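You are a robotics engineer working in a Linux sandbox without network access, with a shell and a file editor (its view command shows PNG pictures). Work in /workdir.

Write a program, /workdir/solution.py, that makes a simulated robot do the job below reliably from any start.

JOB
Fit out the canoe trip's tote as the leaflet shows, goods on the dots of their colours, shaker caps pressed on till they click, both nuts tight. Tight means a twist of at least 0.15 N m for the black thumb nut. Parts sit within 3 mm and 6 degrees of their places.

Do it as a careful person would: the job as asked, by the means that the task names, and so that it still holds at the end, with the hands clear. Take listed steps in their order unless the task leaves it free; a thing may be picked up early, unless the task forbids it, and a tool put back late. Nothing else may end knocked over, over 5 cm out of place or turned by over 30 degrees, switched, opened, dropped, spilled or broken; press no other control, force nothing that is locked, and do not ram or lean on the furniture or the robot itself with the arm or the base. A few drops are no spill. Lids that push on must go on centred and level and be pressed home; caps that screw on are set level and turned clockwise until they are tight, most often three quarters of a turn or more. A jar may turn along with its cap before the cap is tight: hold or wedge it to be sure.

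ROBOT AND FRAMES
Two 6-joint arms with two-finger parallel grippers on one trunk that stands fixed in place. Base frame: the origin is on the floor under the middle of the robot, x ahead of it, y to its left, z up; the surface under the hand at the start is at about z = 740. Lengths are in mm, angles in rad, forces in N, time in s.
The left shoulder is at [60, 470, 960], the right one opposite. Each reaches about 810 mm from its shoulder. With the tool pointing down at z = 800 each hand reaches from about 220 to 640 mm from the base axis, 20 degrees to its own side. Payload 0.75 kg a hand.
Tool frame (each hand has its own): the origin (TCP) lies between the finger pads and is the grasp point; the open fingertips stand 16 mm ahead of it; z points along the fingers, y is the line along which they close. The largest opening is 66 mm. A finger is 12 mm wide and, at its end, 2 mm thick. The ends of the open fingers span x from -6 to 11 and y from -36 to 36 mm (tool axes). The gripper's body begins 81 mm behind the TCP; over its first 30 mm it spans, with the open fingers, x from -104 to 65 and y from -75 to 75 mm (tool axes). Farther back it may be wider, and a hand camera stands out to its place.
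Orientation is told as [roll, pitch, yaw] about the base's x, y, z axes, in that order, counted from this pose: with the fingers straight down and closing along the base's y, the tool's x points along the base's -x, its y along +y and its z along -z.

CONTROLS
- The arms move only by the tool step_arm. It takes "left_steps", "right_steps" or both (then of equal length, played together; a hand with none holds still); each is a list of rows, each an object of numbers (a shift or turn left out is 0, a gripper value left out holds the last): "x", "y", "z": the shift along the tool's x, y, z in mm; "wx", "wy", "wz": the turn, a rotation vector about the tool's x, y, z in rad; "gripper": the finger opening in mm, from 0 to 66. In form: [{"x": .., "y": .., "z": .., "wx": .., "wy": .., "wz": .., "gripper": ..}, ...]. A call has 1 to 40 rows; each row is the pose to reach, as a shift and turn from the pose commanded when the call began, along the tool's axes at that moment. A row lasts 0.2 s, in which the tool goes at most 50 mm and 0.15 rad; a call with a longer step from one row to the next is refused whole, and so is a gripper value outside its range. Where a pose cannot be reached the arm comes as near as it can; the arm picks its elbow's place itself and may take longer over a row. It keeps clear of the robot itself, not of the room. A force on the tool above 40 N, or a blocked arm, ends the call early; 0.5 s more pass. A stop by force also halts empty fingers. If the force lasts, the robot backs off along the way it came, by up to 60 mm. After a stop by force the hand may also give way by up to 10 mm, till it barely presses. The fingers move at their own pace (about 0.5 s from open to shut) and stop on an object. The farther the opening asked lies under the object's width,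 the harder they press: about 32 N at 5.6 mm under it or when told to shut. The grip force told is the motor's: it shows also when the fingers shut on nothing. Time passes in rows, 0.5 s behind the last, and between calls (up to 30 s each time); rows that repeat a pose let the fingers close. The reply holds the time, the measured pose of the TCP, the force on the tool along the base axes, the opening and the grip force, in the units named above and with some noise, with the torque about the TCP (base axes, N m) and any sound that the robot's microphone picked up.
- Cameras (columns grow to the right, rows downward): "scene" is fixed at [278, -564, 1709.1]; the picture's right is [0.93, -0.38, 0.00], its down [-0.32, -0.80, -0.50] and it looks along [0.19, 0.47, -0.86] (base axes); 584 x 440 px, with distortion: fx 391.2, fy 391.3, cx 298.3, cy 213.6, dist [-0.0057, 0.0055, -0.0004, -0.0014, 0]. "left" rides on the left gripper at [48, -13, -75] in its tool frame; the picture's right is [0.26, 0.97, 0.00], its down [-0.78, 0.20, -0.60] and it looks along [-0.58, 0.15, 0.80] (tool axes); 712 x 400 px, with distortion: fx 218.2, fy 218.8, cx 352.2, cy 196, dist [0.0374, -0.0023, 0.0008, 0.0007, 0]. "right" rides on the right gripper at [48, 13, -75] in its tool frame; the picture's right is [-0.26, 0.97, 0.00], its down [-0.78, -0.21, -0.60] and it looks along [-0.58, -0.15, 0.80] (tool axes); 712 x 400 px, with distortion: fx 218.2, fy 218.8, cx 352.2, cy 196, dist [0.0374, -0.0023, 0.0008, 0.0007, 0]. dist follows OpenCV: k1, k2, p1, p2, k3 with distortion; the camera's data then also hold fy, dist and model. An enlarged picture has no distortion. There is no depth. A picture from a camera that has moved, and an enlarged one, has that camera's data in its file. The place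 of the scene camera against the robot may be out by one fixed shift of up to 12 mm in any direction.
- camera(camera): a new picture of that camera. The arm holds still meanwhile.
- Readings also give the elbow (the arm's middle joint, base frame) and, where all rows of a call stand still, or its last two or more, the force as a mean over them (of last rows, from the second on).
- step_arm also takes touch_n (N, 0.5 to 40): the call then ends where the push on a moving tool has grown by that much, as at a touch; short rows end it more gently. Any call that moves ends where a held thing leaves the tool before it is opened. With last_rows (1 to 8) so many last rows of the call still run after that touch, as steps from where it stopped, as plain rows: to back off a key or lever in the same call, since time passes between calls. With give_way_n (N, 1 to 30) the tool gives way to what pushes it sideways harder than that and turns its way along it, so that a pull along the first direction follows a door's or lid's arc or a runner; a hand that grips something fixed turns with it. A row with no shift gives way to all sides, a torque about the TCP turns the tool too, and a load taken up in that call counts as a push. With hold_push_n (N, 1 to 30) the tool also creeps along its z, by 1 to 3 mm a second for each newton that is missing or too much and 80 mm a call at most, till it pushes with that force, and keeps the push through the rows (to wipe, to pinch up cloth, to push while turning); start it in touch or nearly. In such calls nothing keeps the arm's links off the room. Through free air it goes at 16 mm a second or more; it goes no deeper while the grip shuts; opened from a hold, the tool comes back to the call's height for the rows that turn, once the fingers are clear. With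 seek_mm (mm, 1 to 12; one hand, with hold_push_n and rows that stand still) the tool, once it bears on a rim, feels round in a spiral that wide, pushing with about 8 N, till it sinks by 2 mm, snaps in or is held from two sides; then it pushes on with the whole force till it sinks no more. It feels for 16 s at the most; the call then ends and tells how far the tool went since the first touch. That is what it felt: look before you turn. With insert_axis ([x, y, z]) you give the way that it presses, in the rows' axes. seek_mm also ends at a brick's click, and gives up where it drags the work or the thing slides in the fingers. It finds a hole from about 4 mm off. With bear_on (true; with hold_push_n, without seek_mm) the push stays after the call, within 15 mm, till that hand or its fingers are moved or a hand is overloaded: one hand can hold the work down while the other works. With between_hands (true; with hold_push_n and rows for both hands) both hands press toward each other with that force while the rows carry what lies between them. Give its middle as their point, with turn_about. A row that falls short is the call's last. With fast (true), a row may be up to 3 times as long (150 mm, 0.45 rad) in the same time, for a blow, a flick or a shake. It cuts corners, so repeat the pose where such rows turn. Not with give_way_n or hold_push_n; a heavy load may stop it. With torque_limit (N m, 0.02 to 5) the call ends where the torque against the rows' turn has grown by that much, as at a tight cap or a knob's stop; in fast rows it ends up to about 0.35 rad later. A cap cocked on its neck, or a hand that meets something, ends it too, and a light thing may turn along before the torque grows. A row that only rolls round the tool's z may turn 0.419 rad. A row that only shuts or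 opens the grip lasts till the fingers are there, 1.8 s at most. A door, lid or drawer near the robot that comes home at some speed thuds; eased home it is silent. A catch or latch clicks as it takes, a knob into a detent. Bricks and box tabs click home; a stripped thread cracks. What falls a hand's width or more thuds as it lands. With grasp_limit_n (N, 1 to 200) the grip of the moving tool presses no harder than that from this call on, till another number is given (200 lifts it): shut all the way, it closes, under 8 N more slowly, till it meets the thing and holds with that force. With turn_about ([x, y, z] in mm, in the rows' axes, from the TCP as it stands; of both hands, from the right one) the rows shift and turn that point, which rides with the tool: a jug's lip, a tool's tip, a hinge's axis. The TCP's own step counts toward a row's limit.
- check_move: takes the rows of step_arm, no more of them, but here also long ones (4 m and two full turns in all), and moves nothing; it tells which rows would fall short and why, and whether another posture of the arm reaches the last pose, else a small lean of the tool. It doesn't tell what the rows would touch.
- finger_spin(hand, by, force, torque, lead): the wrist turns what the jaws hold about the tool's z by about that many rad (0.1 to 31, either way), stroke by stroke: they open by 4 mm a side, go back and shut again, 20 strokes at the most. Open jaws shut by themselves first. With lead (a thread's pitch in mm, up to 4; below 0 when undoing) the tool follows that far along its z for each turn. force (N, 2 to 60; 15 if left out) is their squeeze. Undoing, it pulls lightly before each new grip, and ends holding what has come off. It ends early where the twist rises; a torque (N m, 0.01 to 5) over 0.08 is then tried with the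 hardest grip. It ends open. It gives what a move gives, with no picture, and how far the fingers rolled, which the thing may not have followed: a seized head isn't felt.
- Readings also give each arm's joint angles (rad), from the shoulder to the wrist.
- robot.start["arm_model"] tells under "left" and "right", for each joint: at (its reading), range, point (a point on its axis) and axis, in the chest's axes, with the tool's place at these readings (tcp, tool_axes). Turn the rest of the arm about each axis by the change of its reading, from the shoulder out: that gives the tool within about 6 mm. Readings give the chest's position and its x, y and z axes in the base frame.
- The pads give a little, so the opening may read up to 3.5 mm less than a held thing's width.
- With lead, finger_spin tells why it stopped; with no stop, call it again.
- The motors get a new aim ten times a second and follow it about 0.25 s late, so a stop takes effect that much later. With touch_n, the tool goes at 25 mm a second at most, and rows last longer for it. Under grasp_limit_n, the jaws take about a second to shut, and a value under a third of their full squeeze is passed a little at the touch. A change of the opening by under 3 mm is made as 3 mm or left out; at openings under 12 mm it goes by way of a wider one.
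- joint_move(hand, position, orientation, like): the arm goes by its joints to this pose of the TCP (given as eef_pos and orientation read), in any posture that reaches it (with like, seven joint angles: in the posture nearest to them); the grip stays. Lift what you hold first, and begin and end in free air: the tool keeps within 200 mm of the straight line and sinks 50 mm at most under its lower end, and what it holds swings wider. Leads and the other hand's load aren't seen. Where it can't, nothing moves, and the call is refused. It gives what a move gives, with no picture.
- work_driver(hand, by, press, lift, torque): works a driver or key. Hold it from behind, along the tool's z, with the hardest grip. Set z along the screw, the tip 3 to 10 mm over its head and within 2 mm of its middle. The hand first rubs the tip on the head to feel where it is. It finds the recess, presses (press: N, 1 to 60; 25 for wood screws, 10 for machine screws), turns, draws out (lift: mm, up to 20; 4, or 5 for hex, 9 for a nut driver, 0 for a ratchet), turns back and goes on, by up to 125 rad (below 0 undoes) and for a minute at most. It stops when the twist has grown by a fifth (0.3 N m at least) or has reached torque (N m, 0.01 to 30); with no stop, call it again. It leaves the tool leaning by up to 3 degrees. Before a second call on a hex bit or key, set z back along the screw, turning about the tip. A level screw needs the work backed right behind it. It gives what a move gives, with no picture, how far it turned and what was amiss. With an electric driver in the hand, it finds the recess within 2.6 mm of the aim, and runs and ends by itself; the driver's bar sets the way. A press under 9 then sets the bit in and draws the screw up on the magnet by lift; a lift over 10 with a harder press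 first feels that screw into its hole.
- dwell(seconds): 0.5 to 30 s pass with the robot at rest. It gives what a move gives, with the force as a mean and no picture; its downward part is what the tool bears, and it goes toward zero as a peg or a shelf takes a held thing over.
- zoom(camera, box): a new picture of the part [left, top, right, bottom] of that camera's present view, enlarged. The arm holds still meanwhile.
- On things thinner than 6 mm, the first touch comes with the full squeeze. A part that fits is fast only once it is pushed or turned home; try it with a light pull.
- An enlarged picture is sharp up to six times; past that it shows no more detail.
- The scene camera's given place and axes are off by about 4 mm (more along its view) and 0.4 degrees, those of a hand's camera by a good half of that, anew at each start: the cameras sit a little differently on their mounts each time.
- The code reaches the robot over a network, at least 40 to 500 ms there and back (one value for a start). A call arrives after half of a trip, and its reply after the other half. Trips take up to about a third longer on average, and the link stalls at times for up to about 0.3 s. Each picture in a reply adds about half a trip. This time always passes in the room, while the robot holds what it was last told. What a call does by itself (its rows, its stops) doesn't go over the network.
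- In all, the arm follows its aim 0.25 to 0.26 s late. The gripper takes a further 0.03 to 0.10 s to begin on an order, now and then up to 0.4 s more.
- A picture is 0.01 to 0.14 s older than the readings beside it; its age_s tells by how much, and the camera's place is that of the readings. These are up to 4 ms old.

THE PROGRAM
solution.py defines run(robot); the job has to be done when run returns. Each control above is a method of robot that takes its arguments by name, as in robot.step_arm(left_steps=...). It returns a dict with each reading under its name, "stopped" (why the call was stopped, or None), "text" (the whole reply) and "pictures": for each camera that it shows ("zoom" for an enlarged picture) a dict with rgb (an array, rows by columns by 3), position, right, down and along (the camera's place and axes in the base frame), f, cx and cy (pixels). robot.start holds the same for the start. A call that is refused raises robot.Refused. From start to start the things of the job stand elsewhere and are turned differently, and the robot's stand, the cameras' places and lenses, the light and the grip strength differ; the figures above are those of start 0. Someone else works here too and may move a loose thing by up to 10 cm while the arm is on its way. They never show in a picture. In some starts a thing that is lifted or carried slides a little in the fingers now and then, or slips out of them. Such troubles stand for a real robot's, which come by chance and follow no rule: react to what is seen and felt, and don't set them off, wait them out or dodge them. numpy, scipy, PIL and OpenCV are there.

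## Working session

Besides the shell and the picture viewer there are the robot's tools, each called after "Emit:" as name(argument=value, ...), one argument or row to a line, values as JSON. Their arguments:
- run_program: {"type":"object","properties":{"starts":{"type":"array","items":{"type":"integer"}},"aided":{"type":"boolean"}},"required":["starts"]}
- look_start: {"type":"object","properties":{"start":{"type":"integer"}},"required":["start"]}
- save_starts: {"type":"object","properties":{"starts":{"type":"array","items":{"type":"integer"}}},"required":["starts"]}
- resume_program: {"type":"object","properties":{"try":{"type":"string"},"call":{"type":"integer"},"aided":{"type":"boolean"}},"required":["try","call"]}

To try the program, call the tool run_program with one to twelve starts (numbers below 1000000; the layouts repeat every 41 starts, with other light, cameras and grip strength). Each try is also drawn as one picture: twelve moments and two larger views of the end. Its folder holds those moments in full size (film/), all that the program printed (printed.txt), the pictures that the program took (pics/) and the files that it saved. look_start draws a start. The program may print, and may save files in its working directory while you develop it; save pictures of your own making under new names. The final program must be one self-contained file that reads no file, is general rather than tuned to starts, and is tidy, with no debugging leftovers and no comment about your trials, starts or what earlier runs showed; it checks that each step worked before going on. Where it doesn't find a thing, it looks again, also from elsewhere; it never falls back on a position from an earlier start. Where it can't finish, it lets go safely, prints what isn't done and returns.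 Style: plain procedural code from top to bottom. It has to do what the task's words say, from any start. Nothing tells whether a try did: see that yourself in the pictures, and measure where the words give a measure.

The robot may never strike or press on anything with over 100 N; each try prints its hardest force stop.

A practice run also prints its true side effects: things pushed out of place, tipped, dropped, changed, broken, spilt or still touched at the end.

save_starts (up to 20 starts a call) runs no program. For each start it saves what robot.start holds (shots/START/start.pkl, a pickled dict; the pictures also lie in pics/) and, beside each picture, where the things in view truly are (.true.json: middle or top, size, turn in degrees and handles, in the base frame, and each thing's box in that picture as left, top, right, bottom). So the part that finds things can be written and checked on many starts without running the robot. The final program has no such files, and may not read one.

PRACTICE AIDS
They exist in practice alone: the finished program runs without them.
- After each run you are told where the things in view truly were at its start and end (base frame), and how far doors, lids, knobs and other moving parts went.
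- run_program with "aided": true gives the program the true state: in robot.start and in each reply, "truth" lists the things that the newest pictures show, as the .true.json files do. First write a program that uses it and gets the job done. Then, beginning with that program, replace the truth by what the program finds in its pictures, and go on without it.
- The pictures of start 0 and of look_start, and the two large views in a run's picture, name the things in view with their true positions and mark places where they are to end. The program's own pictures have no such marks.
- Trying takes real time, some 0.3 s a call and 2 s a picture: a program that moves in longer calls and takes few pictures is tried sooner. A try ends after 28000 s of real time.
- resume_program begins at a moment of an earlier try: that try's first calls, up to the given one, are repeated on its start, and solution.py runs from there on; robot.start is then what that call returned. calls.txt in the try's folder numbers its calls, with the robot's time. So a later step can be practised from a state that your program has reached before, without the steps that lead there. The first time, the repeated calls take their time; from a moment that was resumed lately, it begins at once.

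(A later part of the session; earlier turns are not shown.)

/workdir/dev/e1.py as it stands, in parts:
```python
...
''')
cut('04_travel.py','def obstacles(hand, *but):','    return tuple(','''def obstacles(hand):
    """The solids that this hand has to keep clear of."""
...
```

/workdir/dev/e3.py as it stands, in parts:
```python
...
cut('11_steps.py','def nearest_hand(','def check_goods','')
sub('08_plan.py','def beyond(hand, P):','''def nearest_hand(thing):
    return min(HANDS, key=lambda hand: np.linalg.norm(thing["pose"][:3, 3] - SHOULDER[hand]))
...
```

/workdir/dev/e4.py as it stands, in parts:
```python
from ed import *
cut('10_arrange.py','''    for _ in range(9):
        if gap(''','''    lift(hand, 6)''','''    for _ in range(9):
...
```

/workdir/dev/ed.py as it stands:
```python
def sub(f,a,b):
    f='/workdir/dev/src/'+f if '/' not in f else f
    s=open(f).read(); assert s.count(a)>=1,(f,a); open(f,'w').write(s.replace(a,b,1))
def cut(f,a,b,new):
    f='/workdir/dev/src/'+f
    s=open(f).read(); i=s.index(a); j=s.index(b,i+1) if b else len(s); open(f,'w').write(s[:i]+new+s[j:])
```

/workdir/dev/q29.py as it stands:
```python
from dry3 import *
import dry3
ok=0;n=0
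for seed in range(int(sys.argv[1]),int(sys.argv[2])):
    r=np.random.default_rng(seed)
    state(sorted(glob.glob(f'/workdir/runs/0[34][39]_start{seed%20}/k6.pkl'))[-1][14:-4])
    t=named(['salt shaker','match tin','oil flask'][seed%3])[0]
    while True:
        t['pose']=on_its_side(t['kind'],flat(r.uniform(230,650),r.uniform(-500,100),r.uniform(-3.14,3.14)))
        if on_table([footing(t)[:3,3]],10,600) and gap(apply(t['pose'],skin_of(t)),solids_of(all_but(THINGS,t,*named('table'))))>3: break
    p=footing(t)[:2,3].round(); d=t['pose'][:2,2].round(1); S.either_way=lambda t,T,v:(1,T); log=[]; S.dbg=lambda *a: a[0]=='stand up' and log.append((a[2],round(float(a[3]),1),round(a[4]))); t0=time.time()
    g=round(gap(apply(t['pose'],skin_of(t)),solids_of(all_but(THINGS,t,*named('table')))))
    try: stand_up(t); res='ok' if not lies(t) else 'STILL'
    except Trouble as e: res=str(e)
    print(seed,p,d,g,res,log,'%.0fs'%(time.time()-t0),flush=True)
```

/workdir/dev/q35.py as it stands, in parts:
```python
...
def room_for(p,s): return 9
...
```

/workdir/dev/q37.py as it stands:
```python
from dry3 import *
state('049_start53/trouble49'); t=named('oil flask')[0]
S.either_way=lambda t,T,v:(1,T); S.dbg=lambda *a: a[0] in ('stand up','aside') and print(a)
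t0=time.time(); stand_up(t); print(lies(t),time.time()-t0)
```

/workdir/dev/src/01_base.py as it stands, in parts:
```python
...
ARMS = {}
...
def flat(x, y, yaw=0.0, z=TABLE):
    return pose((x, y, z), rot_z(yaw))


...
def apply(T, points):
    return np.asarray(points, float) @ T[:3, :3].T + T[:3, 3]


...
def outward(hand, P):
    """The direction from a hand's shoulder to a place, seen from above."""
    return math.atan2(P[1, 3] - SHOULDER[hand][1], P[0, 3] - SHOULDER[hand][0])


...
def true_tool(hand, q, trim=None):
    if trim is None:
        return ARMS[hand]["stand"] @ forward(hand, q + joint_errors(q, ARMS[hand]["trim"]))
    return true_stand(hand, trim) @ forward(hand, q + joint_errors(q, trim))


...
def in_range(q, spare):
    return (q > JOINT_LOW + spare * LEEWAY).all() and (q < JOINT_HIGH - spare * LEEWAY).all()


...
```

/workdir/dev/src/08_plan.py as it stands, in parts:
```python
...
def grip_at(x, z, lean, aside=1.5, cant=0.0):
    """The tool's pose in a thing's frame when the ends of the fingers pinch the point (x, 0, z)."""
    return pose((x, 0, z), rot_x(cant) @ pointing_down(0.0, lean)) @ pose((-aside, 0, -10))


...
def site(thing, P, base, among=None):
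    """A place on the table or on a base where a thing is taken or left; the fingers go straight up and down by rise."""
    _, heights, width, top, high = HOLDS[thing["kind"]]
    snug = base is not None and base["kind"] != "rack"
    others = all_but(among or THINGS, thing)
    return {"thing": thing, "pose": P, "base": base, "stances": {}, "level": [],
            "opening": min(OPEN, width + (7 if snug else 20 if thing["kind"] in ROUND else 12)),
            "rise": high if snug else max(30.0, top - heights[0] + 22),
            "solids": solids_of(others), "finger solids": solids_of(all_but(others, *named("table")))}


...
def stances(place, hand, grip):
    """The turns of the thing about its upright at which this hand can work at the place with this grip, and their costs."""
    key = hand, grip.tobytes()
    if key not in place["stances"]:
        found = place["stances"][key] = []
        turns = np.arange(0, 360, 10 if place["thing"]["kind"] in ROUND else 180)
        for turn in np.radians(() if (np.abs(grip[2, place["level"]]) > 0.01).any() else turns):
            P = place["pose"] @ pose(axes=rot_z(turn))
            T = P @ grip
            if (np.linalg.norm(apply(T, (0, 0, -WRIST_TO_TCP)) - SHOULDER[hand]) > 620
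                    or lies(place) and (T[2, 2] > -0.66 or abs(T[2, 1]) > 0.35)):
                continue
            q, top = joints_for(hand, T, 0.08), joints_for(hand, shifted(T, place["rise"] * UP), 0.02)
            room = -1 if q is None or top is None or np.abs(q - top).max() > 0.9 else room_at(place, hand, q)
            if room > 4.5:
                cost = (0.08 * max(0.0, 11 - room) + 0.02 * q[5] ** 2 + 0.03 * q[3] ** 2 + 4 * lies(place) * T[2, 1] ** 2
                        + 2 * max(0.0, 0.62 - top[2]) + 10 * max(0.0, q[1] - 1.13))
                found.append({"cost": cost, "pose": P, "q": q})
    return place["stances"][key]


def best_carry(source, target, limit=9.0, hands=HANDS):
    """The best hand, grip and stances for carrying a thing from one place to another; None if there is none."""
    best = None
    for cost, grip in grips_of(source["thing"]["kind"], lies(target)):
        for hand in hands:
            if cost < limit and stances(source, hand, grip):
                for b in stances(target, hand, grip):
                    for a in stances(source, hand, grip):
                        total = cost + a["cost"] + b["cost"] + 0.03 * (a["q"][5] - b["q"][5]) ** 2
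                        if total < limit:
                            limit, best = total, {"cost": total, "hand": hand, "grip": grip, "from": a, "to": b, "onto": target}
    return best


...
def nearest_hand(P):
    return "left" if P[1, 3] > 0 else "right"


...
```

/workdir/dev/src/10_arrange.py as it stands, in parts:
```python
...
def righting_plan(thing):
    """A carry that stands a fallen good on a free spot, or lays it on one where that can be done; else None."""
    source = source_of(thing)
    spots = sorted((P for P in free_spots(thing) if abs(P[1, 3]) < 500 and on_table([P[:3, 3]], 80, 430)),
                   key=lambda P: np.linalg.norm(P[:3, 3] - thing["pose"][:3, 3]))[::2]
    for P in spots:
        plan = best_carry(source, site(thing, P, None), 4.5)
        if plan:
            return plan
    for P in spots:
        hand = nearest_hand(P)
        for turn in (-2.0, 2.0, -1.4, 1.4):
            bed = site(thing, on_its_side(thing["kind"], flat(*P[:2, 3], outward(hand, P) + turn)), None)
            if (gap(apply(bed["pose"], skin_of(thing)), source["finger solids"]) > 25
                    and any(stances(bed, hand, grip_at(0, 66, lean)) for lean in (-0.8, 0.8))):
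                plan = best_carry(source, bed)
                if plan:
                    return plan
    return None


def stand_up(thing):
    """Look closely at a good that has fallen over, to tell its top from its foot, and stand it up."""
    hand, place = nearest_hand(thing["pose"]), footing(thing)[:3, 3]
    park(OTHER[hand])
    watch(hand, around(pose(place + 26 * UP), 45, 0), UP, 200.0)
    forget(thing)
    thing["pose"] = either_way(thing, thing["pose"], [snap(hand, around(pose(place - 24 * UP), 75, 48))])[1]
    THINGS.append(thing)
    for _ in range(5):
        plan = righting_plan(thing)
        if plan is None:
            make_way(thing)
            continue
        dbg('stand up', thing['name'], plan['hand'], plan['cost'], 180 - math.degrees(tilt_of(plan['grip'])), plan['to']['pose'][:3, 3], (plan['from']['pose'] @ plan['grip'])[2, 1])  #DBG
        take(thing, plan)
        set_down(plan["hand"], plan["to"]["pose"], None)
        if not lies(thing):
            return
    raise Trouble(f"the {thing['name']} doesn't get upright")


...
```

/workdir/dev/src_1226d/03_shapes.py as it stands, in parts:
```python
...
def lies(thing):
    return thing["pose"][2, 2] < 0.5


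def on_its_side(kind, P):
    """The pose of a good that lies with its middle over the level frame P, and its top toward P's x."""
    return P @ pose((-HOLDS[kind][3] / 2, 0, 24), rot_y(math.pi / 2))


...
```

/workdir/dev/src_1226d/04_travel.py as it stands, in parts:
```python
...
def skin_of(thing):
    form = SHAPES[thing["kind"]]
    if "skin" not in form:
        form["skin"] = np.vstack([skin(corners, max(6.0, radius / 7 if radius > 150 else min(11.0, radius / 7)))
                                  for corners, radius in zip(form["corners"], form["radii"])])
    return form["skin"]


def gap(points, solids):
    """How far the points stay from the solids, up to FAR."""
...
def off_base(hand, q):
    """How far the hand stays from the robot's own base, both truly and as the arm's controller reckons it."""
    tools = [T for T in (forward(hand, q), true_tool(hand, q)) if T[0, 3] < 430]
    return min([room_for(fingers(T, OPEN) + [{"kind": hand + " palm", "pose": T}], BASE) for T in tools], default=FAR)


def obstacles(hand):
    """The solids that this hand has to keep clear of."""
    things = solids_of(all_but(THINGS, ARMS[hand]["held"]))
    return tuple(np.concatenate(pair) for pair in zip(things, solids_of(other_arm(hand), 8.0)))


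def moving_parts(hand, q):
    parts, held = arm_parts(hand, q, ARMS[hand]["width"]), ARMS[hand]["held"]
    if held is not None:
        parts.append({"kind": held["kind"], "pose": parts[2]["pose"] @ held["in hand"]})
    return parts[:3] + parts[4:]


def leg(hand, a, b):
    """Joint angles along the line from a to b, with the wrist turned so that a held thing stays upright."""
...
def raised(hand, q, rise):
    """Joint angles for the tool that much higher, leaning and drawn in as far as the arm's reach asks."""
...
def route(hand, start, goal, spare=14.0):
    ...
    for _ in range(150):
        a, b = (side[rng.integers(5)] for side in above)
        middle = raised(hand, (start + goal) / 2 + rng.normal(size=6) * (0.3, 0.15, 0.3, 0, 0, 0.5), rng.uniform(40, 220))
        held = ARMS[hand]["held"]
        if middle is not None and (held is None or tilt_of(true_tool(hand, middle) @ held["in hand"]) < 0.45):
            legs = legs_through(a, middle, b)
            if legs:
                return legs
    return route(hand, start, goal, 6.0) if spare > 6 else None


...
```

```bash
cd /workdir/dev; cat > e8.py <<'E'
from ed import *
sub('08_plan.py','abs(T[2, 1]) > 0.35)','abs(T[2, 1]) > place["cant"])')
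sub('08_plan.py','''"stances": {}, "level": [],''','''"stances": {}, "level": [],
            "cant": 0.35 if P is thing.get("pose") else 0.01,''')
sub('08_plan.py','''    """A place on the table or on a base where a thing is taken or left; the fingers go straight up and down by rise."""
''','''    """A place on the table or on a base where a thing is taken or left; the fingers go straight up and down by rise.

    A good that lies may be taken with the hand canted about its axis, but would roll off if it were left so.
    """
''')
E
python3 e8.py; ./build.sh ulib.py; python3 q37.py; (python3 q29.py 0 14 > /tmp/a1 &  python3 q29.py 28 42 > /tmp/a2; wait); cat /tmp/a1 /tmp/a2 | cut -c1-170 | grep -v " ok "; cat src/02_motion.py; cat src/06_calib.py
```

```text
2492 ../solution.py
('stand up', 'oil flask', 'right', np.float64(2.0660993953320923), 114.00000000000001, array([ 601.64204201, -397.83538302,  764.        ]), np.float64(0.3420201433234995))
('stand up', 'oil flask', 'right', np.float64(1.7035488154501868), 41.99999999999997, array([ 605.06594734, -400.61104747,  740.        ]), np.float64(1.2246467991473532e-16))
False 1.9180183410644531
29 [643.  17.] [0.7 0.7] 30 no hand can bring the oil flask to its place [] 2s
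32 [636. -97.] [-0.5  0.9] 16 no hand can reach the oil flask [] 4s
34 [600.  40.] [1.  0.1] 30 no hand can bring the match tin to its place [] 2s
36 [506.  61.] [-0.2 -1. ] 5 no hand can bring the salt shaker to its place [] 4s
37 [ 525. -309.] [ 1.  -0.3] 10 the right hand finds no clear way [('right', 3.8, 60)] 4s
41 [577.   9.] [ 0.6 -0.8] 20 no hand can bring the oil flask to its place [] 1s
# ---------------------------------------------------------------- motion

PLAY = np.array([4.5, 12.0, 8.0, 3.0, 4.0, 4.0]) * 1e-3
STIFFNESS = np.array([85.0, 235.0, 210.0, 25.0, 85.0, 10.0])
OPEN = 66.0
SPREAD = np.random.default_rng(0).random(20000)


def note(reply):
    """Take in the readings of a reply."""
    STATE["text"] = reply["text"]
    STATE['calls'] = STATE.get('calls', -1) + 1; STATE['time'] = reply.get('time_s', STATE.get('time', 0))  #DBG
    if 'truth' in reply: STATE['truth'] = reply['truth']  #DBG
    for hand in HANDS:
        if hand + "_eef_pos" in reply:
            arm = ARMS[hand]
            axes = Rotation.from_euler("xyz", reply[hand + "_orientation"]).as_matrix() @ pointing_down(0.0)
            arm["read"] = pose(reply[hand + "_eef_pos"], axes)
            arm["q"] = backward(hand, pose(arm["read"][:3, 3] + arm["bias"][:3], rot_about(arm["bias"][3:]) @ axes))
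            arm["width"] = reply[hand + "_width"]
            arm["force"] = np.array(reply[hand + "_contact_force"])
            arm["torque"] = np.array(reply[hand + "_wrist_torque"])
            carry_along(hand)
    return reply


def carry_along(hand):
    held = ARMS[hand]["held"]
    if held is not None:
        held["pose"] = tool(hand) @ held["in hand"]


def wake(robot):
    STATE.clear()
    STATE["robot"] = robot
    THINGS.clear()
    MISSING.clear()
    for hand in HANDS:
        ARMS[hand] = {"trim": np.zeros(30), "stand": np.eye(4), "bias": np.zeros(6), "slack": np.zeros(6), "held": None, "looks": 0}
    note(robot.start)
    for arm in ARMS.values():
        arm["aim"] = arm["q"].copy()


def tool(hand):
    return true_tool(hand, ARMS[hand]["q"])


def restart(hand):
    """After a stop, or a move that the robot made by itself, the command lies where the arm is."""
    ARMS[hand].update(aim=ARMS[hand]["q"].copy(), slack=np.zeros(6))


def play_rows(hand, path, pressing=False, **options):
    """Send one row for each set of joint angles, leading each joint by the play that its friction takes up."""
    arm = ARMS[hand]
    while len(path):
        start = inverse(forward(hand, arm["aim"] + arm["slack"]))
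        aim, slack, rows = arm["aim"], arm["slack"], []
        for q in path[:40]:
            lead = np.clip(slack + 4 * (q - aim), -PLAY, PLAY)
            step = twist_of(start @ forward(hand, q + lead))
            if rows and np.linalg.norm(step[3:]) > 2.6:
                break
            aim, slack = q, lead
            rows.append(dict(zip(("x", "y", "z", "wx", "wy", "wz"), map(float, step))))
        path = path[len(rows):]
        reply = note(STATE["robot"].step_arm(**{hand + "_steps": rows}, **options))
        arm.update(aim=aim if pressing else arm["q"].copy(), slack=slack)
        extra = [l for l in reply['text'].split('\n') if not l.startswith(('time_s', 'left_', 'right_', 'chest')) and 'joints allow' not in l]  #DBG
        if extra: dbg('  !!', hand, extra)  #DBG
        if STATE.get('trace'): dbg('      rows', hand, len(rows), 'miss', tool(hand)[:3, 3] - true_tool(hand, aim)[:3, 3], 'F', arm['force'], 'w', arm['width'])  #DBG
        if reply["stopped"] or "out of reach" in reply["text"]:
            restart(hand)
            return False
    return True


def paced(hand, path, pace):
    """Fill in a path of joint angles so that no row is longer than pace, with a gentle start and end."""
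    path = np.array(path)
    fine = np.concatenate([np.linspace(a, b, 2 + int(np.abs(b - a).max() / 0.05))[1:] for a, b in zip(path, path[1:])])
    fine = np.vstack([path[:1], fine])
    poses = [forward(hand, q) for q in fine]
    steps = [max(np.linalg.norm(b[:3, 3] - a[:3, 3]) / pace, np.linalg.norm(b[:3, :3] - a[:3, :3]) / 1.414 / (pace / 330),
                 1e-6) for a, b in zip(poses, poses[1:])]
    along = np.concatenate([[0], np.cumsum(steps)])
    count = int(along[-1] + (2.0 if along[-1] > 1 else 1.0))
    weights = np.minimum(1.0, np.minimum(np.arange(count), np.arange(count)[::-1]) * 0.5 + 0.5)
    marks = np.cumsum(weights) / weights.sum() * along[-1]
    return [np.array([np.interp(mark, along, joint) for joint in fine.T]) for mark in marks]


def sweep(hand, path, pace=30.0, **options):
    return play_rows(hand, paced(hand, [ARMS[hand]["aim"], *path], pace), **options)


def line_to(hand, A, B, spacing=10.0):
    """Joint angles along the straight line from A to B, or None where it leaves the arm's reach."""
    count = 1 + int(max(np.linalg.norm(B[:3, 3] - A[:3, 3]), 150 * np.linalg.norm(turn_of(inverse(A) @ B))) / spacing)
    path = [joints_for(hand, between(A, B, (i + 1) / count), -0.07) for i in range(count)]
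    if any(q is None for q in path) or any(np.abs(a - b).max() > 1 for a, b in zip(path, path[1:])):
        return None
    return path


def posture(hand, T):
    q = joints_for(hand, T, -0.07)
    if q is None:
        raise Trouble(f"the {hand} hand can't reach its place")
    return q


def aimed(hand):
    return true_tool(hand, ARMS[hand]["aim"])


def glide(hand, T, pace=15.0, **options):
    """Move the tool along a straight line to T."""
    path = line_to(hand, aimed(hand), T, min(pace, 10.0))
    if path is None:
        raise Trouble(f"the {hand} hand can't reach along its line")
    return sweep(hand, path, pace, **options)


def set_fingers(hand, width, **options):
    """Open or shut the fingers while the arm keeps its command."""
    note(STATE["robot"].step_arm(**{hand + "_steps": [{"gripper": float(width)}] * 3}, **options))


def close_on(hand, width):
    """Bring the fingers gently up to a thing of that width, then squeeze it."""
    openings = [width + 2, width - 1.5, width - 4.5] if width > 16 else []
    note(STATE["robot"].step_arm(**{hand + "_steps": [{"gripper": float(w)} for w in openings + [0, 0, 0]]}))


def press(hand, point, forces):
    """Push straight down at a point with each force in turn until a snap is heard, and ease off again.

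    Each joint is sent as far beyond its place as its share of the load bends it, so nothing pushes sideways.
    """
    arm = ARMS[hand]
    start, local, heard = arm["q"].copy(), apply(inverse(tool(hand)), point), False
    levers = np.array([point[2] - apply(true_tool(hand, start + 1e-4 * unit), local)[2] for unit in np.eye(6)]) / 0.1
    for force in forces:
        goal = start + force * levers / STIFFNESS
        went = play_rows(hand, [*np.linspace(arm["aim"], goal, 6)[1:], goal], pressing=True)
        heard = "snap" in STATE["text"]
        dbg('    press', force, apply(tool(hand), local) - point, arm['force'])  #DBG
        if heard or not went:
            break
    play_rows(hand, np.linspace(arm["aim"], arm["q"], 6)[1:])
    return heard


def roll(hand, by, step, **options):
    """Turn the wrist alone, clockwise as the hand sees it; returns whether it went all the way."""
    aim = ARMS[hand]["aim"]
    goal = aim + (0, 0, 0, 0, 0, -SIDE[hand] * by)
    return play_rows(hand, [*np.linspace(aim, goal, 2 + int(abs(by) / step))[1:], goal, goal], pressing=True, **options)


def settle(hand, T, marks, within, run_in=13.0):
    """Bring the tool down to T so that the marks (tool frame) are right to within that much sideways.

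    A joint stops most evenly when it has been running, so every try comes from above with a slight turn that
    keeps all joints moving. What is left of the miss is averaged over the tries and taken out.
    """
    arm, goal, middle = ARMS[hand], posture(hand, T), apply(T, np.mean(marks, axis=0))
    starts = [joints_for(hand, pose(middle + run_in * UP, rot_about(0.035 * turn - 0.0175)) @ pose(-middle) @ T, -0.15)
              for turn in SPREAD[:180].reshape(-1, 3)]
    run = max((goal - q for q in starts if q is not None), key=lambda run: np.abs(run / (5, 9, 9, 13, 13, 3)).min(), default=0 * goal)
    for attempt in range(14):
        rows = paced(hand, [arm["aim"], goal - run], 15.0) + [goal - run * t for t in (1.0, 0.72, 0.46, 0.24, 0.08, 0.0)]
        if not play_rows(hand, rows, pressing=True):
            raise Trouble(f"the {hand} hand met something")
        arm["aim"] = arm["aim"] + (arm["q"] - arm["aim"]) / min(attempt + 1.3, 4)
        miss = apply(tool(hand), marks) - apply(T, marks)
        allowed = within * (1 + 0.08 * attempt)
        if np.linalg.norm(miss[:, :2], axis=1).max() < allowed and np.abs(miss[:, 2]).max() < 0.6 + allowed:
            break
    dbg('    settle', hand, attempt + 1, np.linalg.norm(miss[:, :2], axis=1).max(), miss[:, 2])  #DBG


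# ---------------------------------------------------------------- finding the tote and calibrating the arms

TRIM_SIGMA = np.concatenate([np.radians([3, 2, 2, 6, 3, 3]), [2, 2, 2], np.radians([0.25] * 3),
                             np.radians([1e-3, 0.04, 0.08, 0.2, 0.2, 1e-3]), np.radians([0.1, 0.25, 0.1, 0.1, 0.1, 0.03]),
                             [3, 3, 1.5], np.radians([0.3, 0.3, 1e-3])])


def disc(inner, outer, cell):
    steps = cell * np.arange(-int(outer / cell), int(outer / cell) + 1)
    radius = np.hypot(*np.meshgrid(steps, steps))
    kernel = ((radius >= inner) & (radius <= outer)).astype(np.float32)
    return kernel / kernel.sum()


def find_dots(view, around, radius, yaws):
    """Look for the pattern of coloured dots; returns which dots were seen, and their places on the tote's floor."""
    cell, pad = 2.0, 60
    size = int(2 * radius / cell) + 2 * pad
    corner = np.array(around[:2]) - cell * size / 2
    image, seen = plan_view(view, TABLE + FLOOR, corner, (size, size), cell)
    image = np.log(image ** 2 / 255 + 12)
    inside, outside = (cv2.filter2D(image, -1, disc(a, b, cell)) for a, b in ((0, 11), (21, 27)))
    uneven = np.sqrt(np.maximum(0, cv2.filter2D(image ** 2, -1, disc(0, 13, cell)) - cv2.filter2D(image, -1, disc(0, 13, cell)) ** 2).sum(2))
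    tint, whole = inside - outside, cv2.filter2D(seen.astype(np.float32), -1, disc(0, 22, cell)) > 0.97
    likeness = []
    for wanted in DOT_TINTS:
        size_of, share = np.linalg.norm(wanted), tint @ wanted / (wanted @ wanted)
        astray = np.linalg.norm(tint - share[..., None] * wanted, axis=2) / size_of
        likeness.append((whole * np.exp(-(astray / 0.4) ** 2 - (np.log(np.maximum(share, 1e-3)) / 0.6) ** 2
                                        - (uneven / (0.3 * size_of)) ** 2)).astype(np.float32))
    near = [cv2.dilate(like, np.ones((7, 7))) for like in likeness]
    best = (0.0,)
    for yaw in yaws:
        for scale in (0.93, 1.0, 1.07):
            steps = np.rint(scale * DOTS @ rot_z(yaw).T / cell).astype(int)[:, :2]
            total = sum(like[pad + j:size - pad + j, pad + i:size - pad + i] for like, (i, j) in zip(near, steps))
            row, column = np.unravel_index(total.argmax(), total.shape)
            best = max(best, (total[row, column], steps + (pad + column, pad + row)), key=lambda entry: entry[0])
    which, places = [], []
    for index, (i, j) in enumerate(best[1] if best[0] > 2 else ()):
        patch = likeness[index][j - 5:j + 6, i - 5:i + 6]
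        if patch.size == 121 and patch.max() > 0.25:
            weights = np.maximum(patch - 0.6 * patch.max(), 0)
            middle = np.array([weights.sum(0), weights.sum(1)]) @ np.arange(-5, 6) / weights.sum()
            which.append(index)
            places.append([*(corner + cell * (middle + (i, j))), TABLE + FLOOR])
    dbg('    dots', best[0], which)  #DBG
    return which, np.array(places)


def laid_on(model, places):
    """The level pose that lays the model points on the places."""
    a, b = model - model.mean(0), places - places.mean(0)
    yaw = math.atan2((a[:, 0] * b[:, 1] - a[:, 1] * b[:, 0]).sum(), (a[:, :2] * b[:, :2]).sum())
    return flat(*(places.mean(0) - rot_z(yaw) @ model.mean(0))[:2], yaw)


def sight_of_tote(view, around, radius, yaws, doubt):
    """Where the camera stands in the tote's frame, from the dots and then the edges; None if it isn't plain to see."""
    which, places = find_dots(view, around, radius, yaws)
    if len(which) < 5:
        return None
    tote = {"kind": "tote", "pose": laid_on(DOTS[which], places)}
    pixels, dots, first = project(view, places), apply(tote["pose"], DOTS[which]), view["pose"]
    scale = np.array([40, 40, 10, 0.1, 0.1, 0.1]) * doubt
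    frame = pose(first[:3, 3])

    def misfit(x):
        trial = dict(view, pose=frame @ twisted(x * scale) @ inverse(frame) @ first)
        return np.concatenate([(project(trial, dots) - pixels).ravel() / (view["f"] / 250), x])

    view = dict(view, pose=frame @ twisted(least_squares(misfit, np.zeros(6), loss="soft_l1").x * scale) @ inverse(frame) @ first)
    for shift, turn in ((2.0, 2.0), (1.0, 0.5)):
        entry = loose(tote, shift, turn)
        (share, count), = fit([view], [tote], [entry], reach=12)
    dbg('    sight', share, count, entry['spread'][:3], np.degrees(entry['spread'][3:]))  #DBG
    if share < 0.45 or count < 150:
        return None
    return {"hand": view["hand"], "q": view["q"], "tote": inverse(view["pose"]) @ tote["pose"], "weight": entry["weight"]}


def calibrate(sights):
    """Fit both arms' errors and the tote's place to all sights of the tote; returns the tote's pose."""
    def camera(sight, trim):
        return true_tool(sight["hand"], sight["q"], trim) @ true_mount(sight["hand"], trim)

    roots = []
    for sight in sights:
        spread = np.linalg.inv(sight["weight"] + 1e-6 * np.eye(6)) + np.diag([0.2, 0.2, 0.2, 6e-4, 6e-4, 6e-4]) ** 2
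        roots.append(np.linalg.cholesky(np.linalg.inv(spread)).T)

    def misfits(x):
        trims = {"left": x[3:33] * TRIM_SIGMA, "right": x[33:] * TRIM_SIGMA}
        seat = inverse(flat(*x[:3]))
        return [root @ twist_of(seat @ camera(sight, trims[sight["hand"]]) @ sight["tote"]) for sight, root in zip(sights, roots)]

    seen = camera(sights[0], ARMS[sights[0]["hand"]]["trim"]) @ sights[0]["tote"]
    first = np.concatenate([seen[:2, 3], [yaw_of(seen)]] + [ARMS[hand]["trim"] / TRIM_SIGMA for hand in HANDS])
    x = least_squares(lambda x: np.concatenate(misfits(x) + [x[3:]]), first, loss="soft_l1", f_scale=3.0, x_scale="jac", max_nfev=25).x
    for hand, trim in zip(HANDS, x[3:].reshape(2, -1) * TRIM_SIGMA):
        ARMS[hand].update(trim=trim, stand=true_stand(hand, trim))
    dbg('  calib', len(sights), x[:2], math.degrees(x[2]), np.array([np.linalg.norm(m) for m in misfits(x)]).round(1))  #DBG
    return flat(*x[:3])


def lookout(hand, point, eye, yaw):
    """The tool pose whose camera stands at eye and has the point in the clear part of its picture."""
    sight = (np.asarray(point, float) - eye) / np.linalg.norm(np.asarray(point, float) - eye)
    axes = pointing_down(yaw)
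    clear = axes @ np.array([-math.sin(0.17), 0.0, math.cos(0.17)])
    turn = np.cross(clear, sight)
    axes = rot_about(turn / (np.linalg.norm(turn) + 1e-9) * math.acos(min(1.0, clear @ sight))) @ axes
    return pose(eye - axes @ MOUNT[hand][:3, 3], axes)


def calibration_stands(hand, tote, count):
    """Joint angles that differ as much as they can and from which the hand sees the dots."""
    rng = np.random.default_rng(2)
    dots, stands = apply(tote["pose"], DOTS), []
    for _ in range(2500):
        eye = apply(tote["pose"], (rng.uniform(-330, 330), rng.uniform(-190, 190), rng.uniform(290, 430)))
        T = lookout(hand, dots.mean(0) + rng.normal(size=3) * (40, 40, 0), eye, rng.uniform(-math.pi, math.pi))
        q = joints_for(hand, T, 0.15)
        if q is None or T[2, 3] < TABLE + STUD + 65 or T[0, 3] > tote["pose"][0, 3] + 60 or T[2, 2] > -0.7:
            continue
        view = wide_view(hand, T)
        rim = np.vstack([dots + 20 * heading(a) for a in (0, 1.57, 3.14, 4.71)])
        seen = in_frame(view, project(view, rim), 15) & ~hidden(rim, eye, solids_of(fingers(T, OPEN) + [tote], -0.3))
        if seen.reshape(4, 8).all(0).sum() >= 7:
            stands.append(q)
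        if len(stands) > 90:
            break
    chosen = [ARMS[hand]["q"]]
    for _ in range(min(count, len(stands))):
        chosen.append(max(stands, key=lambda q: min(np.linalg.norm((q - c) * (2, 2, 1.2, 2, 1.5, 0.5)) for c in chosen)))
    return sorted(chosen[1:], key=lambda q: q[5] * np.sign(-ARMS[hand]["q"][5] + 1e-6))


def find_tote_and_calibrate():
    sights, tote = [], None
    for hand in HANDS:
        park(hand)
    for hand in HANDS:
        for x, y, yaw in ((470, 30, 0.0), (560, 30, 0.0), (400, 30, 0.0), (480, 30, 3.0), (480, 150, 0.0), (480, -100, 0.0)):
            if tote is not None:
                x, y = (np.array((x, y)) - (470, 30)) / 2 + tote["pose"][:2, 3]
            eye = np.array([min(x - 110, 400), y * 0.6 + 130 * SIDE[hand], 1130])
            q = joints_for(hand, lookout(hand, (x, y, TABLE), eye, -yaw * SIDE[hand]))
            if q is None:
                continue
            sweep(hand, [q], 40.0)
            view = snap(hand, [(x + a, y + b, TABLE) for a in (-150, 150) for b in (-230, 230)])
            sight = sight_of_tote(view, (x, y), 220, np.radians(np.arange(0, 360, 4)), 1.0)
            if sight:
                break
        else:
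            raise Trouble("the tote isn't to be found")
        sights.append(sight)
        tote = {"kind": "tote", "name": "tote", "pose": calibrate(sights)}
        for number, q in enumerate(calibration_stands(hand, tote, 9)):
            sweep(hand, [q], 40.0)
            view = snap(hand, apply(tote["pose"], [(a, b, c) for a in (-140, 140) for b in (-74, 74) for c in (0, WALL)]))
            sight = sight_of_tote(view, tote["pose"][:3, 3], 50, yaw_of(tote["pose"]) + np.radians([-8, -4, 0, 4, 8]), 0.5)
            if sight:
                sights.append(sight)
                if number < 2:
                    tote["pose"] = calibrate(sights)
        tote["pose"] = calibrate(sights)
        park(hand)
    LOG.append(('sights', sights))  #DBG
    THINGS.append(tote)
    return tote
```

```bash
cd /workdir/dev; cat > e8.py <<'E'
from ed import *
cut('10_arrange.py','''    for P in spots:
        hand = nearest_hand(P)''','def stand_up(','''    for turns, leans in (((-2.0, 2.0, -1.4, 1.4), (-0.8, 0.8)), ((0.0, math.pi), (-math.pi / 2, math.pi / 2))):
        for P, turn in itertools.product(spots, turns):
            hand = nearest_hand(P)
            bed = site(thing, on_its_side(thing["kind"], flat(*P[:2, 3], outward(hand, P) + turn)), None)
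            if (gap(apply(bed["pose"], skin_of(thing)), source["finger solids"]) > 25
                    and any(stances(bed, hand, grip_at(0, 66, lean)) for lean in leans)):
                plan = best_carry(source, bed)
                if plan:
                    return plan
    return None


''')
E
python3 e8.py; ./build.sh ulib.py; sed -i 's/except Trouble as e: res=str(e)/except Trouble as e: res=str(e)+str([f.name for f in traceback.extract_tb(e.__traceback__)][1:])/' q29.py; (python3 q29.py 28 50 > /tmp/a1 &  python3 q29.py 50 72 > /tmp/a2; wait); cat /tmp/a1 /tmp/a2 | cut -c1-190 | grep -v " ok \[([^(]*)\(, ([^(]*)\)\?\]"; cat dry3.py | head -60
```

```text
2492 ../solution.py
29 [643.  17.] [0.7 0.7] 30 no hand can bring the oil flask to its place['stand_up', 'make_way'] [] 3s
32 [636. -97.] [-0.5  0.9] 16 no hand can reach the oil flask['stand_up', 'make_way'] [] 4s
34 [600.  40.] [1.  0.1] 30 no hand can bring the match tin to its place['stand_up', 'make_way'] [] 3s
36 [506.  61.] [-0.2 -1. ] 5 ok [('left', 1.5, 114), ('left', 0.2, 90), ('left', 1.6, 42)] 8s
37 [ 525. -309.] [ 1.  -0.3] 10 the right hand finds no clear way['stand_up', 'set_down', 'travel'] [('right', 3.8, 60)] 2s
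60 [646.  18.] [1.  0.3] 28 no hand can reach the salt shaker['stand_up', 'make_way'] [] 3s
61 [649.  69.] [-0.4 -0.9] 26 no hand can reach the match tin['stand_up', 'make_way'] [] 2s
69 [515. -28.] [0.3 1. ] 15 no hand can reach the salt shaker['stand_up', 'make_way'] [] 11s
71 [ 318. -173.] [-0.9  0.5] 11 the right hand finds no clear way['stand_up', 'take', 'grasp', 'travel'] [('right', 3.6, 57)] 25s
"""kinematic dry run of the whole job: dry3.py seed... (seed%20 = layout; seeds>=20 are jittered)"""
from lg import *
import time,glob,traceback
OUT=[]
def play_rows(hand,path,pressing=False,grip=None,**o):
    ARMS[hand].update(q=np.array(path[-1]),aim=np.array(path[-1])); carry_along(hand); return True
def set_fingers(hand,w,**o): ARMS[hand]['width']=w
def close_on(hand,w): ARMS[hand]['width']=w-1.2
def fit(views,things,free,reach=12): return [(0.8,300)]*len(things)
def snap(hand,*a): return {'hand':hand,'pose':tool(hand)}
def find_dots(*a):
    t=named('tote')[0]; put(t,flat(*(t['pose'][:2,3]+rng.normal(size=2)*3),yaw_of(t['pose'])+rng.normal()*0.015)); return [],[]
def dbg(*a):
    if a[0] in('plan','aside','work place','tip grip'): OUT.append(a)
S.play_rows,S.set_fingers,S.close_on,S.fit,S.snap,S.find_dots,S.dbg=play_rows,set_fingers,close_on,fit,snap,find_dots,dbg
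S.press=lambda *a:True; S.turn_nut=lambda *a:True; S.nut_height=lambda *a:0.0
_lower=S.lower
S.lower=lambda hand,P,height,pace=6.0:_lower(hand,P,max(height,0.0),pace)
def world(seed):
    global rng
    rng=np.random.default_rng(seed)
    state(sorted(glob.glob(f'/workdir/runs/0[34][39]_start{seed%20}/k0.pkl'))[-1][14:-4])
    if seed>=20:
        goods=[t for t in THINGS if t['name'] in GOODS]; ps=[t['pose'] for t in goods]
        for t,k in zip(goods,rng.permutation(8)): t['pose']=ps[k]
        tote=named('tote')[0]
        if rng.random()<0.5: tote['pose']=tote['pose']@pose(axes=rot_z(np.pi))
        for t in THINGS:
            if t['kind'] in ROUND+('tote','bar','rack'):
                for _ in range(10):
                    P=flat(*(t['pose'][:2,3]+rng.uniform(-25,25,2)),yaw_of(t['pose'])+rng.uniform(-.1,.1)); pts=apply(P,skin_of(t))
                    if on_table(pts,10,600) and gap(pts,solids_of(all_but(THINGS,t,*named('table'),*riders_of(t))))>22 and min(np.linalg.norm((P[:3,3]-SHOULDER[h])[:2]) for h in HANDS)<755: put(t,P); break
if __name__=='__main__':
  for seed in map(int,sys.argv[1:]):
    world(seed); OUT.clear(); t0=time.time(); res='ok'; slow=(0,'')
    for k,(name,step,args) in enumerate(steps()):
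        snapshot=pickle.dumps((ARMS,THINGS,0)); t1=time.time()
        try: step(*args)
        except Exception as e:
            res=f"FAIL k{k} {name}: {e!r} {[f.name for f in traceback.extract_tb(e.__traceback__)][1:]}"; os.makedirs('/workdir/runs/dry',exist_ok=True); open(f'/workdir/runs/dry/f{seed}.pkl','wb').write(snapshot); break
        slow=max(slow,(round(time.time()-t1),name))
    w=[a for a in OUT if a[0]=='work place']; pl=[a for a in OUT if a[0]=='plan']
    print(seed,res,'| tote',w and (np.round(w[0][3]).tolist(),round(w[0][4]),round(float(w[0][2]),1)),'aside',sum(a[0]=='aside' for a in OUT),'tip',sum(a[0]=='tip grip' for a in OUT),'relays',sum(a[5] for a in pl),'worst',pl and max((round(float(a[3]),1),a[1]) for a in pl if not a[5]),'%.0fs'%(time.time()-t0),slow,flush=True)
```

```bash
cd /workdir/dev; cat > q38.py <<'E'
import sys
src=open('q29.py').read()
from dry3 import *
_route=S.route
def route(hand,start,goal,spare=14.0):
    r=_route(hand,start,goal,spare)
    if r is None and spare==6.0:
        so=obstacles(hand)
        print('NO WAY',hand,start.round(2),goal.round(2),'held',ARMS[hand]['held'] is not None, ARMS[hand]['width'])
        for q in (start,goal):
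            print('  at',true_tool(hand,q)[:3,3].round(),true_tool(hand,q)[:3,2].round(2),[round(room_for([p],so),1) for p in moving_parts(hand,q)],round(off_base(hand,q),1))
            for rise in (25,55,90,130,180):
                u=raised(hand,q,rise); print('    ',rise,None if u is None else (u.round(2),[round(room_for([p],so)) for p in moving_parts(hand,u)],round(off_base(hand,u)),in_range(np.array(leg(hand,q,u)),-0.1)))
    return r
S.route=route
for a in (37,71):
    sys.argv=['',a,a+1]; exec(src)
E
python3 q38.py
```

```text
NO WAY right [ 0.17  1.03  0.78  0.38  1.74 -2.76] [0.02 1.   0.97 0.89 1.77 0.93] held True 45.4
  at [ 546. -317.  824.] [-0.43  0.3  -0.85] [30.0, 30.0, 30.0, 30.0, 7.9] 30.0
     25 (array([ 0.17,  1.  ,  0.76,  0.38,  1.79, -2.74]), [30, 30, 30, 30, 12], 30, np.True_)
     55 (array([ 0.17,  0.97,  0.72,  0.39,  1.86, -2.71]), [30, 30, 30, 30, 21], 30, np.True_)
     90 (array([ 0.17,  0.96,  0.63,  0.4 ,  1.95, -2.67]), [30, 30, 30, 30, 30], 30, np.True_)
     130 (array([ 0.17,  0.95,  0.5 ,  0.43,  2.06, -2.62]), [30, 30, 30, 30, 30], 30, np.True_)
     180 (array([ 0.16,  0.86,  0.49,  0.44,  2.06, -2.62]), [30, 30, 30, 30, 30], 30, np.True_)
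  at [ 535. -313.  861.] [-0.43  0.75 -0.5 ] [30.0, 30.0, 30.0, 30.0, 26.7] 30.0
     25 (array([0.02, 0.96, 0.97, 0.89, 1.8 , 0.97]), [30, 30, 30, 30, 27], 30, np.True_)
     55 (array([0.02, 0.91, 0.95, 0.91, 1.84, 1.02]), [30, 30, 30, 30, 30], 30, np.True_)
     90 (array([0.02, 0.87, 0.91, 0.92, 1.89, 1.09]), [30, 30, 30, 30, 30], 30, np.True_)
     130 (array([0.02, 0.84, 0.83, 0.96, 1.95, 1.18]), [30, 30, 30, 30, 30], 30, np.True_)
     180 (array([0.02, 0.84, 0.67, 1.02, 2.04, 1.33]), [30, 30, 30, 30, 30], 30, np.True_)
37 [ 525. -309.] [ 1.  -0.3] 10 the right hand finds no clear way['stand_up', 'set_down', 'travel'] [('right', 3.8, 60)] 1s
NO WAY right [ 1.04  0.33  1.57 -0.14  1.36 -2.44] [ 1.18  0.31  2.08 -0.83  0.8   2.24] held False 66.0
  at [ 297. -134.  930.] [ 0.05 -0.2  -0.98] [30.0, 30.0, 30.0, 30.0] 30.0
     25 (array([ 1.04,  0.31,  1.52, -0.14,  1.43, -2.45]), [30, 30, 30, 30], 30, np.True_)
     55 (array([ 1.04,  0.29,  1.45, -0.14,  1.52, -2.47]), [30, 30, 30, 30], 30, np.True_)
     90 (array([ 1.04,  0.27,  1.35, -0.14,  1.63, -2.48]), [30, 30, 30, 30], 30, np.True_)
     130 (array([ 1.04,  0.28,  1.21, -0.14,  1.77, -2.51]), [30, 30, 30, 30], 30, np.True_)
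     180 (array([ 1.04,  0.31,  0.99, -0.15,  1.95, -2.54]), [30, 30, 30, 30], 30, np.True_)
  at [ 306. -168.  843.] [ 0.55 -0.12 -0.83] [3.9, 19.3, 30.0, 30.0] 30.0
     25 (array([ 1.18,  0.25,  2.07, -0.78,  0.86,  2.16]), [4, 30, 30, 30], 30, np.True_)
     55 (array([ 1.18,  0.18,  2.04, -0.73,  0.92,  2.08]), [12, 30, 30, 30], 30, np.True_)
     90 (array([ 1.18,  0.11,  1.99, -0.68,  1.01,  1.99]), [18, 30, 30, 30], 30, np.True_)
     130 (array([ 1.18,  0.05,  1.92, -0.64,  1.11,  1.9 ]), [30, 30, 30, 30], 30, np.True_)
     180 (array([ 1.18,  0.  ,  1.81, -0.6 ,  1.24,  1.79]), [30, 30, 30, 30], 30, np.True_)
71 [ 318. -173.] [-0.9  0.5] 11 the right hand finds no clear way['stand_up', 'take', 'grasp', 'travel'] [('right', 3.6, 57)] 19s
```

```bash
cd /workdir/dev; cat > e8.py <<'E'
from ed import *
sub('04_travel.py','return route(hand, start, goal, 6.0) if spare > 6 else None','return route(hand, start, goal, 0.45 * spare) if spare > 4 else None')
sub('08_plan.py','''                        total = cost + a["cost"] + b["cost"] + 0.03 * (a["q"][5] - b["q"][5]) ** 2
                        if total < limit:
''','''                        roll_by = abs(a["q"][5] - b["q"][5])
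                        total = cost + a["cost"] + b["cost"] + 0.03 * roll_by ** 2
                        if total < limit and (roll_by < 2.6 or not lies(source)):
''')
E
python3 e8.py; ./build.sh ulib.py; (python3 q29.py 0 38 > /tmp/a1 &  python3 q29.py 62 100 > /tmp/a2; wait); cat /tmp/a1 /tmp/a2 | cut -c1-190 | grep -v " ok \[([^(]*)\(, ([^(]*)\)\?\]"
```

```text
2493 ../solution.py
29 [643.  17.] [0.7 0.7] 30 no hand can bring the oil flask to its place['stand_up', 'make_way'] [] 3s
32 [636. -97.] [-0.5  0.9] 16 no hand can reach the oil flask['stand_up', 'make_way'] [] 4s
34 [600.  40.] [1.  0.1] 30 no hand can bring the match tin to its place['stand_up', 'make_way'] [] 3s
36 [506.  61.] [-0.2 -1. ] 5 ok [('left', 1.5, 114), ('left', 0.2, 90), ('left', 1.6, 42)] 6s
69 [515. -28.] [0.3 1. ] 15 no hand can reach the salt shaker['stand_up', 'make_way'] [] 9s
75 [517.  60.] [-0.  1.] 8 no hand can reach the salt shaker['stand_up', 'make_way'] [] 9s
78 [513.  10.] [-0. -1.] 7 no hand can reach the salt shaker['stand_up', 'make_way'] [] 7s
82 [649.  13.] [-0.2 -1. ] 13 no hand can reach the match tin['stand_up', 'make_way'] [] 3s
84 [537.  40.] [0. 1.] 10 no hand can reach the salt shaker['stand_up', 'make_way'] [] 8s
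86 [611. -48.] [-0.7  0.7] 30 no hand can reach the oil flask['stand_up', 'make_way'] [] 3s
```

```bash
cd /workdir/dev; rm -rf src_1226e; cp -r src src_1226e; ./build.sh final; python3 lint.py | cut -c1-200; cat lint.py build.sh; which black autopep8 yapf pyflakes flake8 pycodestyle 2>/dev/null
```

```text
2408 ../solution.py
undefined []
long [(234, 132), (363, 134), (444, 132), (529, 133), (607, 133), (937, 138), (941, 133), (1024, 141), (1098, 135), (1176, 134), (1210, 140), (1266, 133), (1365, 138), (1594, 133), (1704, 148), (1936,
>120: 65
def spacing 33
def spacing 2025
def spacing 2367
[]
['xyz', 'force', 'x', 'y', 'z', 'wx', 'wy', 'wz', 'stopped', 'out of reach', 'snap', 'right palm', 'stable', 'pictures', 'zoom', 'down', 'along', 'position', 'jac', 'there is no place for the tote whe
import ast,re,collections
s=open('/workdir/solution.py').read(); t=ast.parse(s)
names=collections.Counter(n.id for n in ast.walk(t) if isinstance(n,ast.Name) and isinstance(n.ctx,ast.Load))
for n in t.body:
    if isinstance(n,ast.FunctionDef):
        if not names[n.name] and n.name!='run': print('unused func',n.name)
        loads={m.id for m in ast.walk(n) if isinstance(m,ast.Name) and isinstance(m.ctx,ast.Load)}
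        for m in ast.walk(n):
            if isinstance(m,ast.Name) and isinstance(m.ctx,ast.Store) and m.id not in loads and m.id!='_': print('unused var',n.name,m.id)
            if isinstance(m,ast.arg) and m.arg not in loads: print('unused arg',n.name,m.arg)
    if isinstance(n,ast.Assign):
        for x in n.targets:
            if not names[x.id]: print('unused const',x.id)
    if isinstance(n,(ast.Import,ast.ImportFrom)):
        for a in n.names:
            if not names[(a.asname or a.name)]: print('unused import',a.name)
import builtins
defined={n.name for n in ast.walk(t) if isinstance(n,(ast.FunctionDef,ast.ClassDef))}|{n.id for n in ast.walk(t) if isinstance(n,ast.Name) and isinstance(n.ctx,ast.Store)}|{n.arg for n in ast.walk(t) if isinstance(n,ast.arg)}|{(a.asname or a.name) for n in ast.walk(t) if isinstance(n,(ast.Import,ast.ImportFrom)) for a in n.names}|{n.name for n in ast.walk(t) if isinstance(n,ast.ExceptHandler)}
print('undefined',[n for n in names if n not in defined and not hasattr(builtins,n)])
L=s.split('\n'); print('long',[(i+1,len(l)) for i,l in enumerate(L) if len(l)>130]); print('>120:',sum(len(l)>120 for l in L))
for i in range(len(L)-3):
    if not any(L[i:i+3]): print('3 blank',i+1)
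    if L[i+1].startswith(('def ','class ')) and (L[i] or L[i-1]) and not L[i].startswith('#'): print('def spacing',i+2)
print([ (i+1,l) for i,l in enumerate(L) if re.search(r"dbg|LOG|pickle|truth|open\(|STATE\['",l)])
keys=collections.Counter(re.findall(r'"([a-z ]+)"',s)); print([k for k,c in keys.items() if c==1])
#!/bin/bash
# build.sh [test.py]  -> debug build with the given run();   build.sh final -> stripped
cd /workdir/dev
if [ "$1" = final ]; then cat src/*.py | grep -v '#DBG$' > ../solution.py
else cat src/*.py $1 > ../solution.py; fi
python3 -m py_compile ../solution.py && wc -l ../solution.py
```

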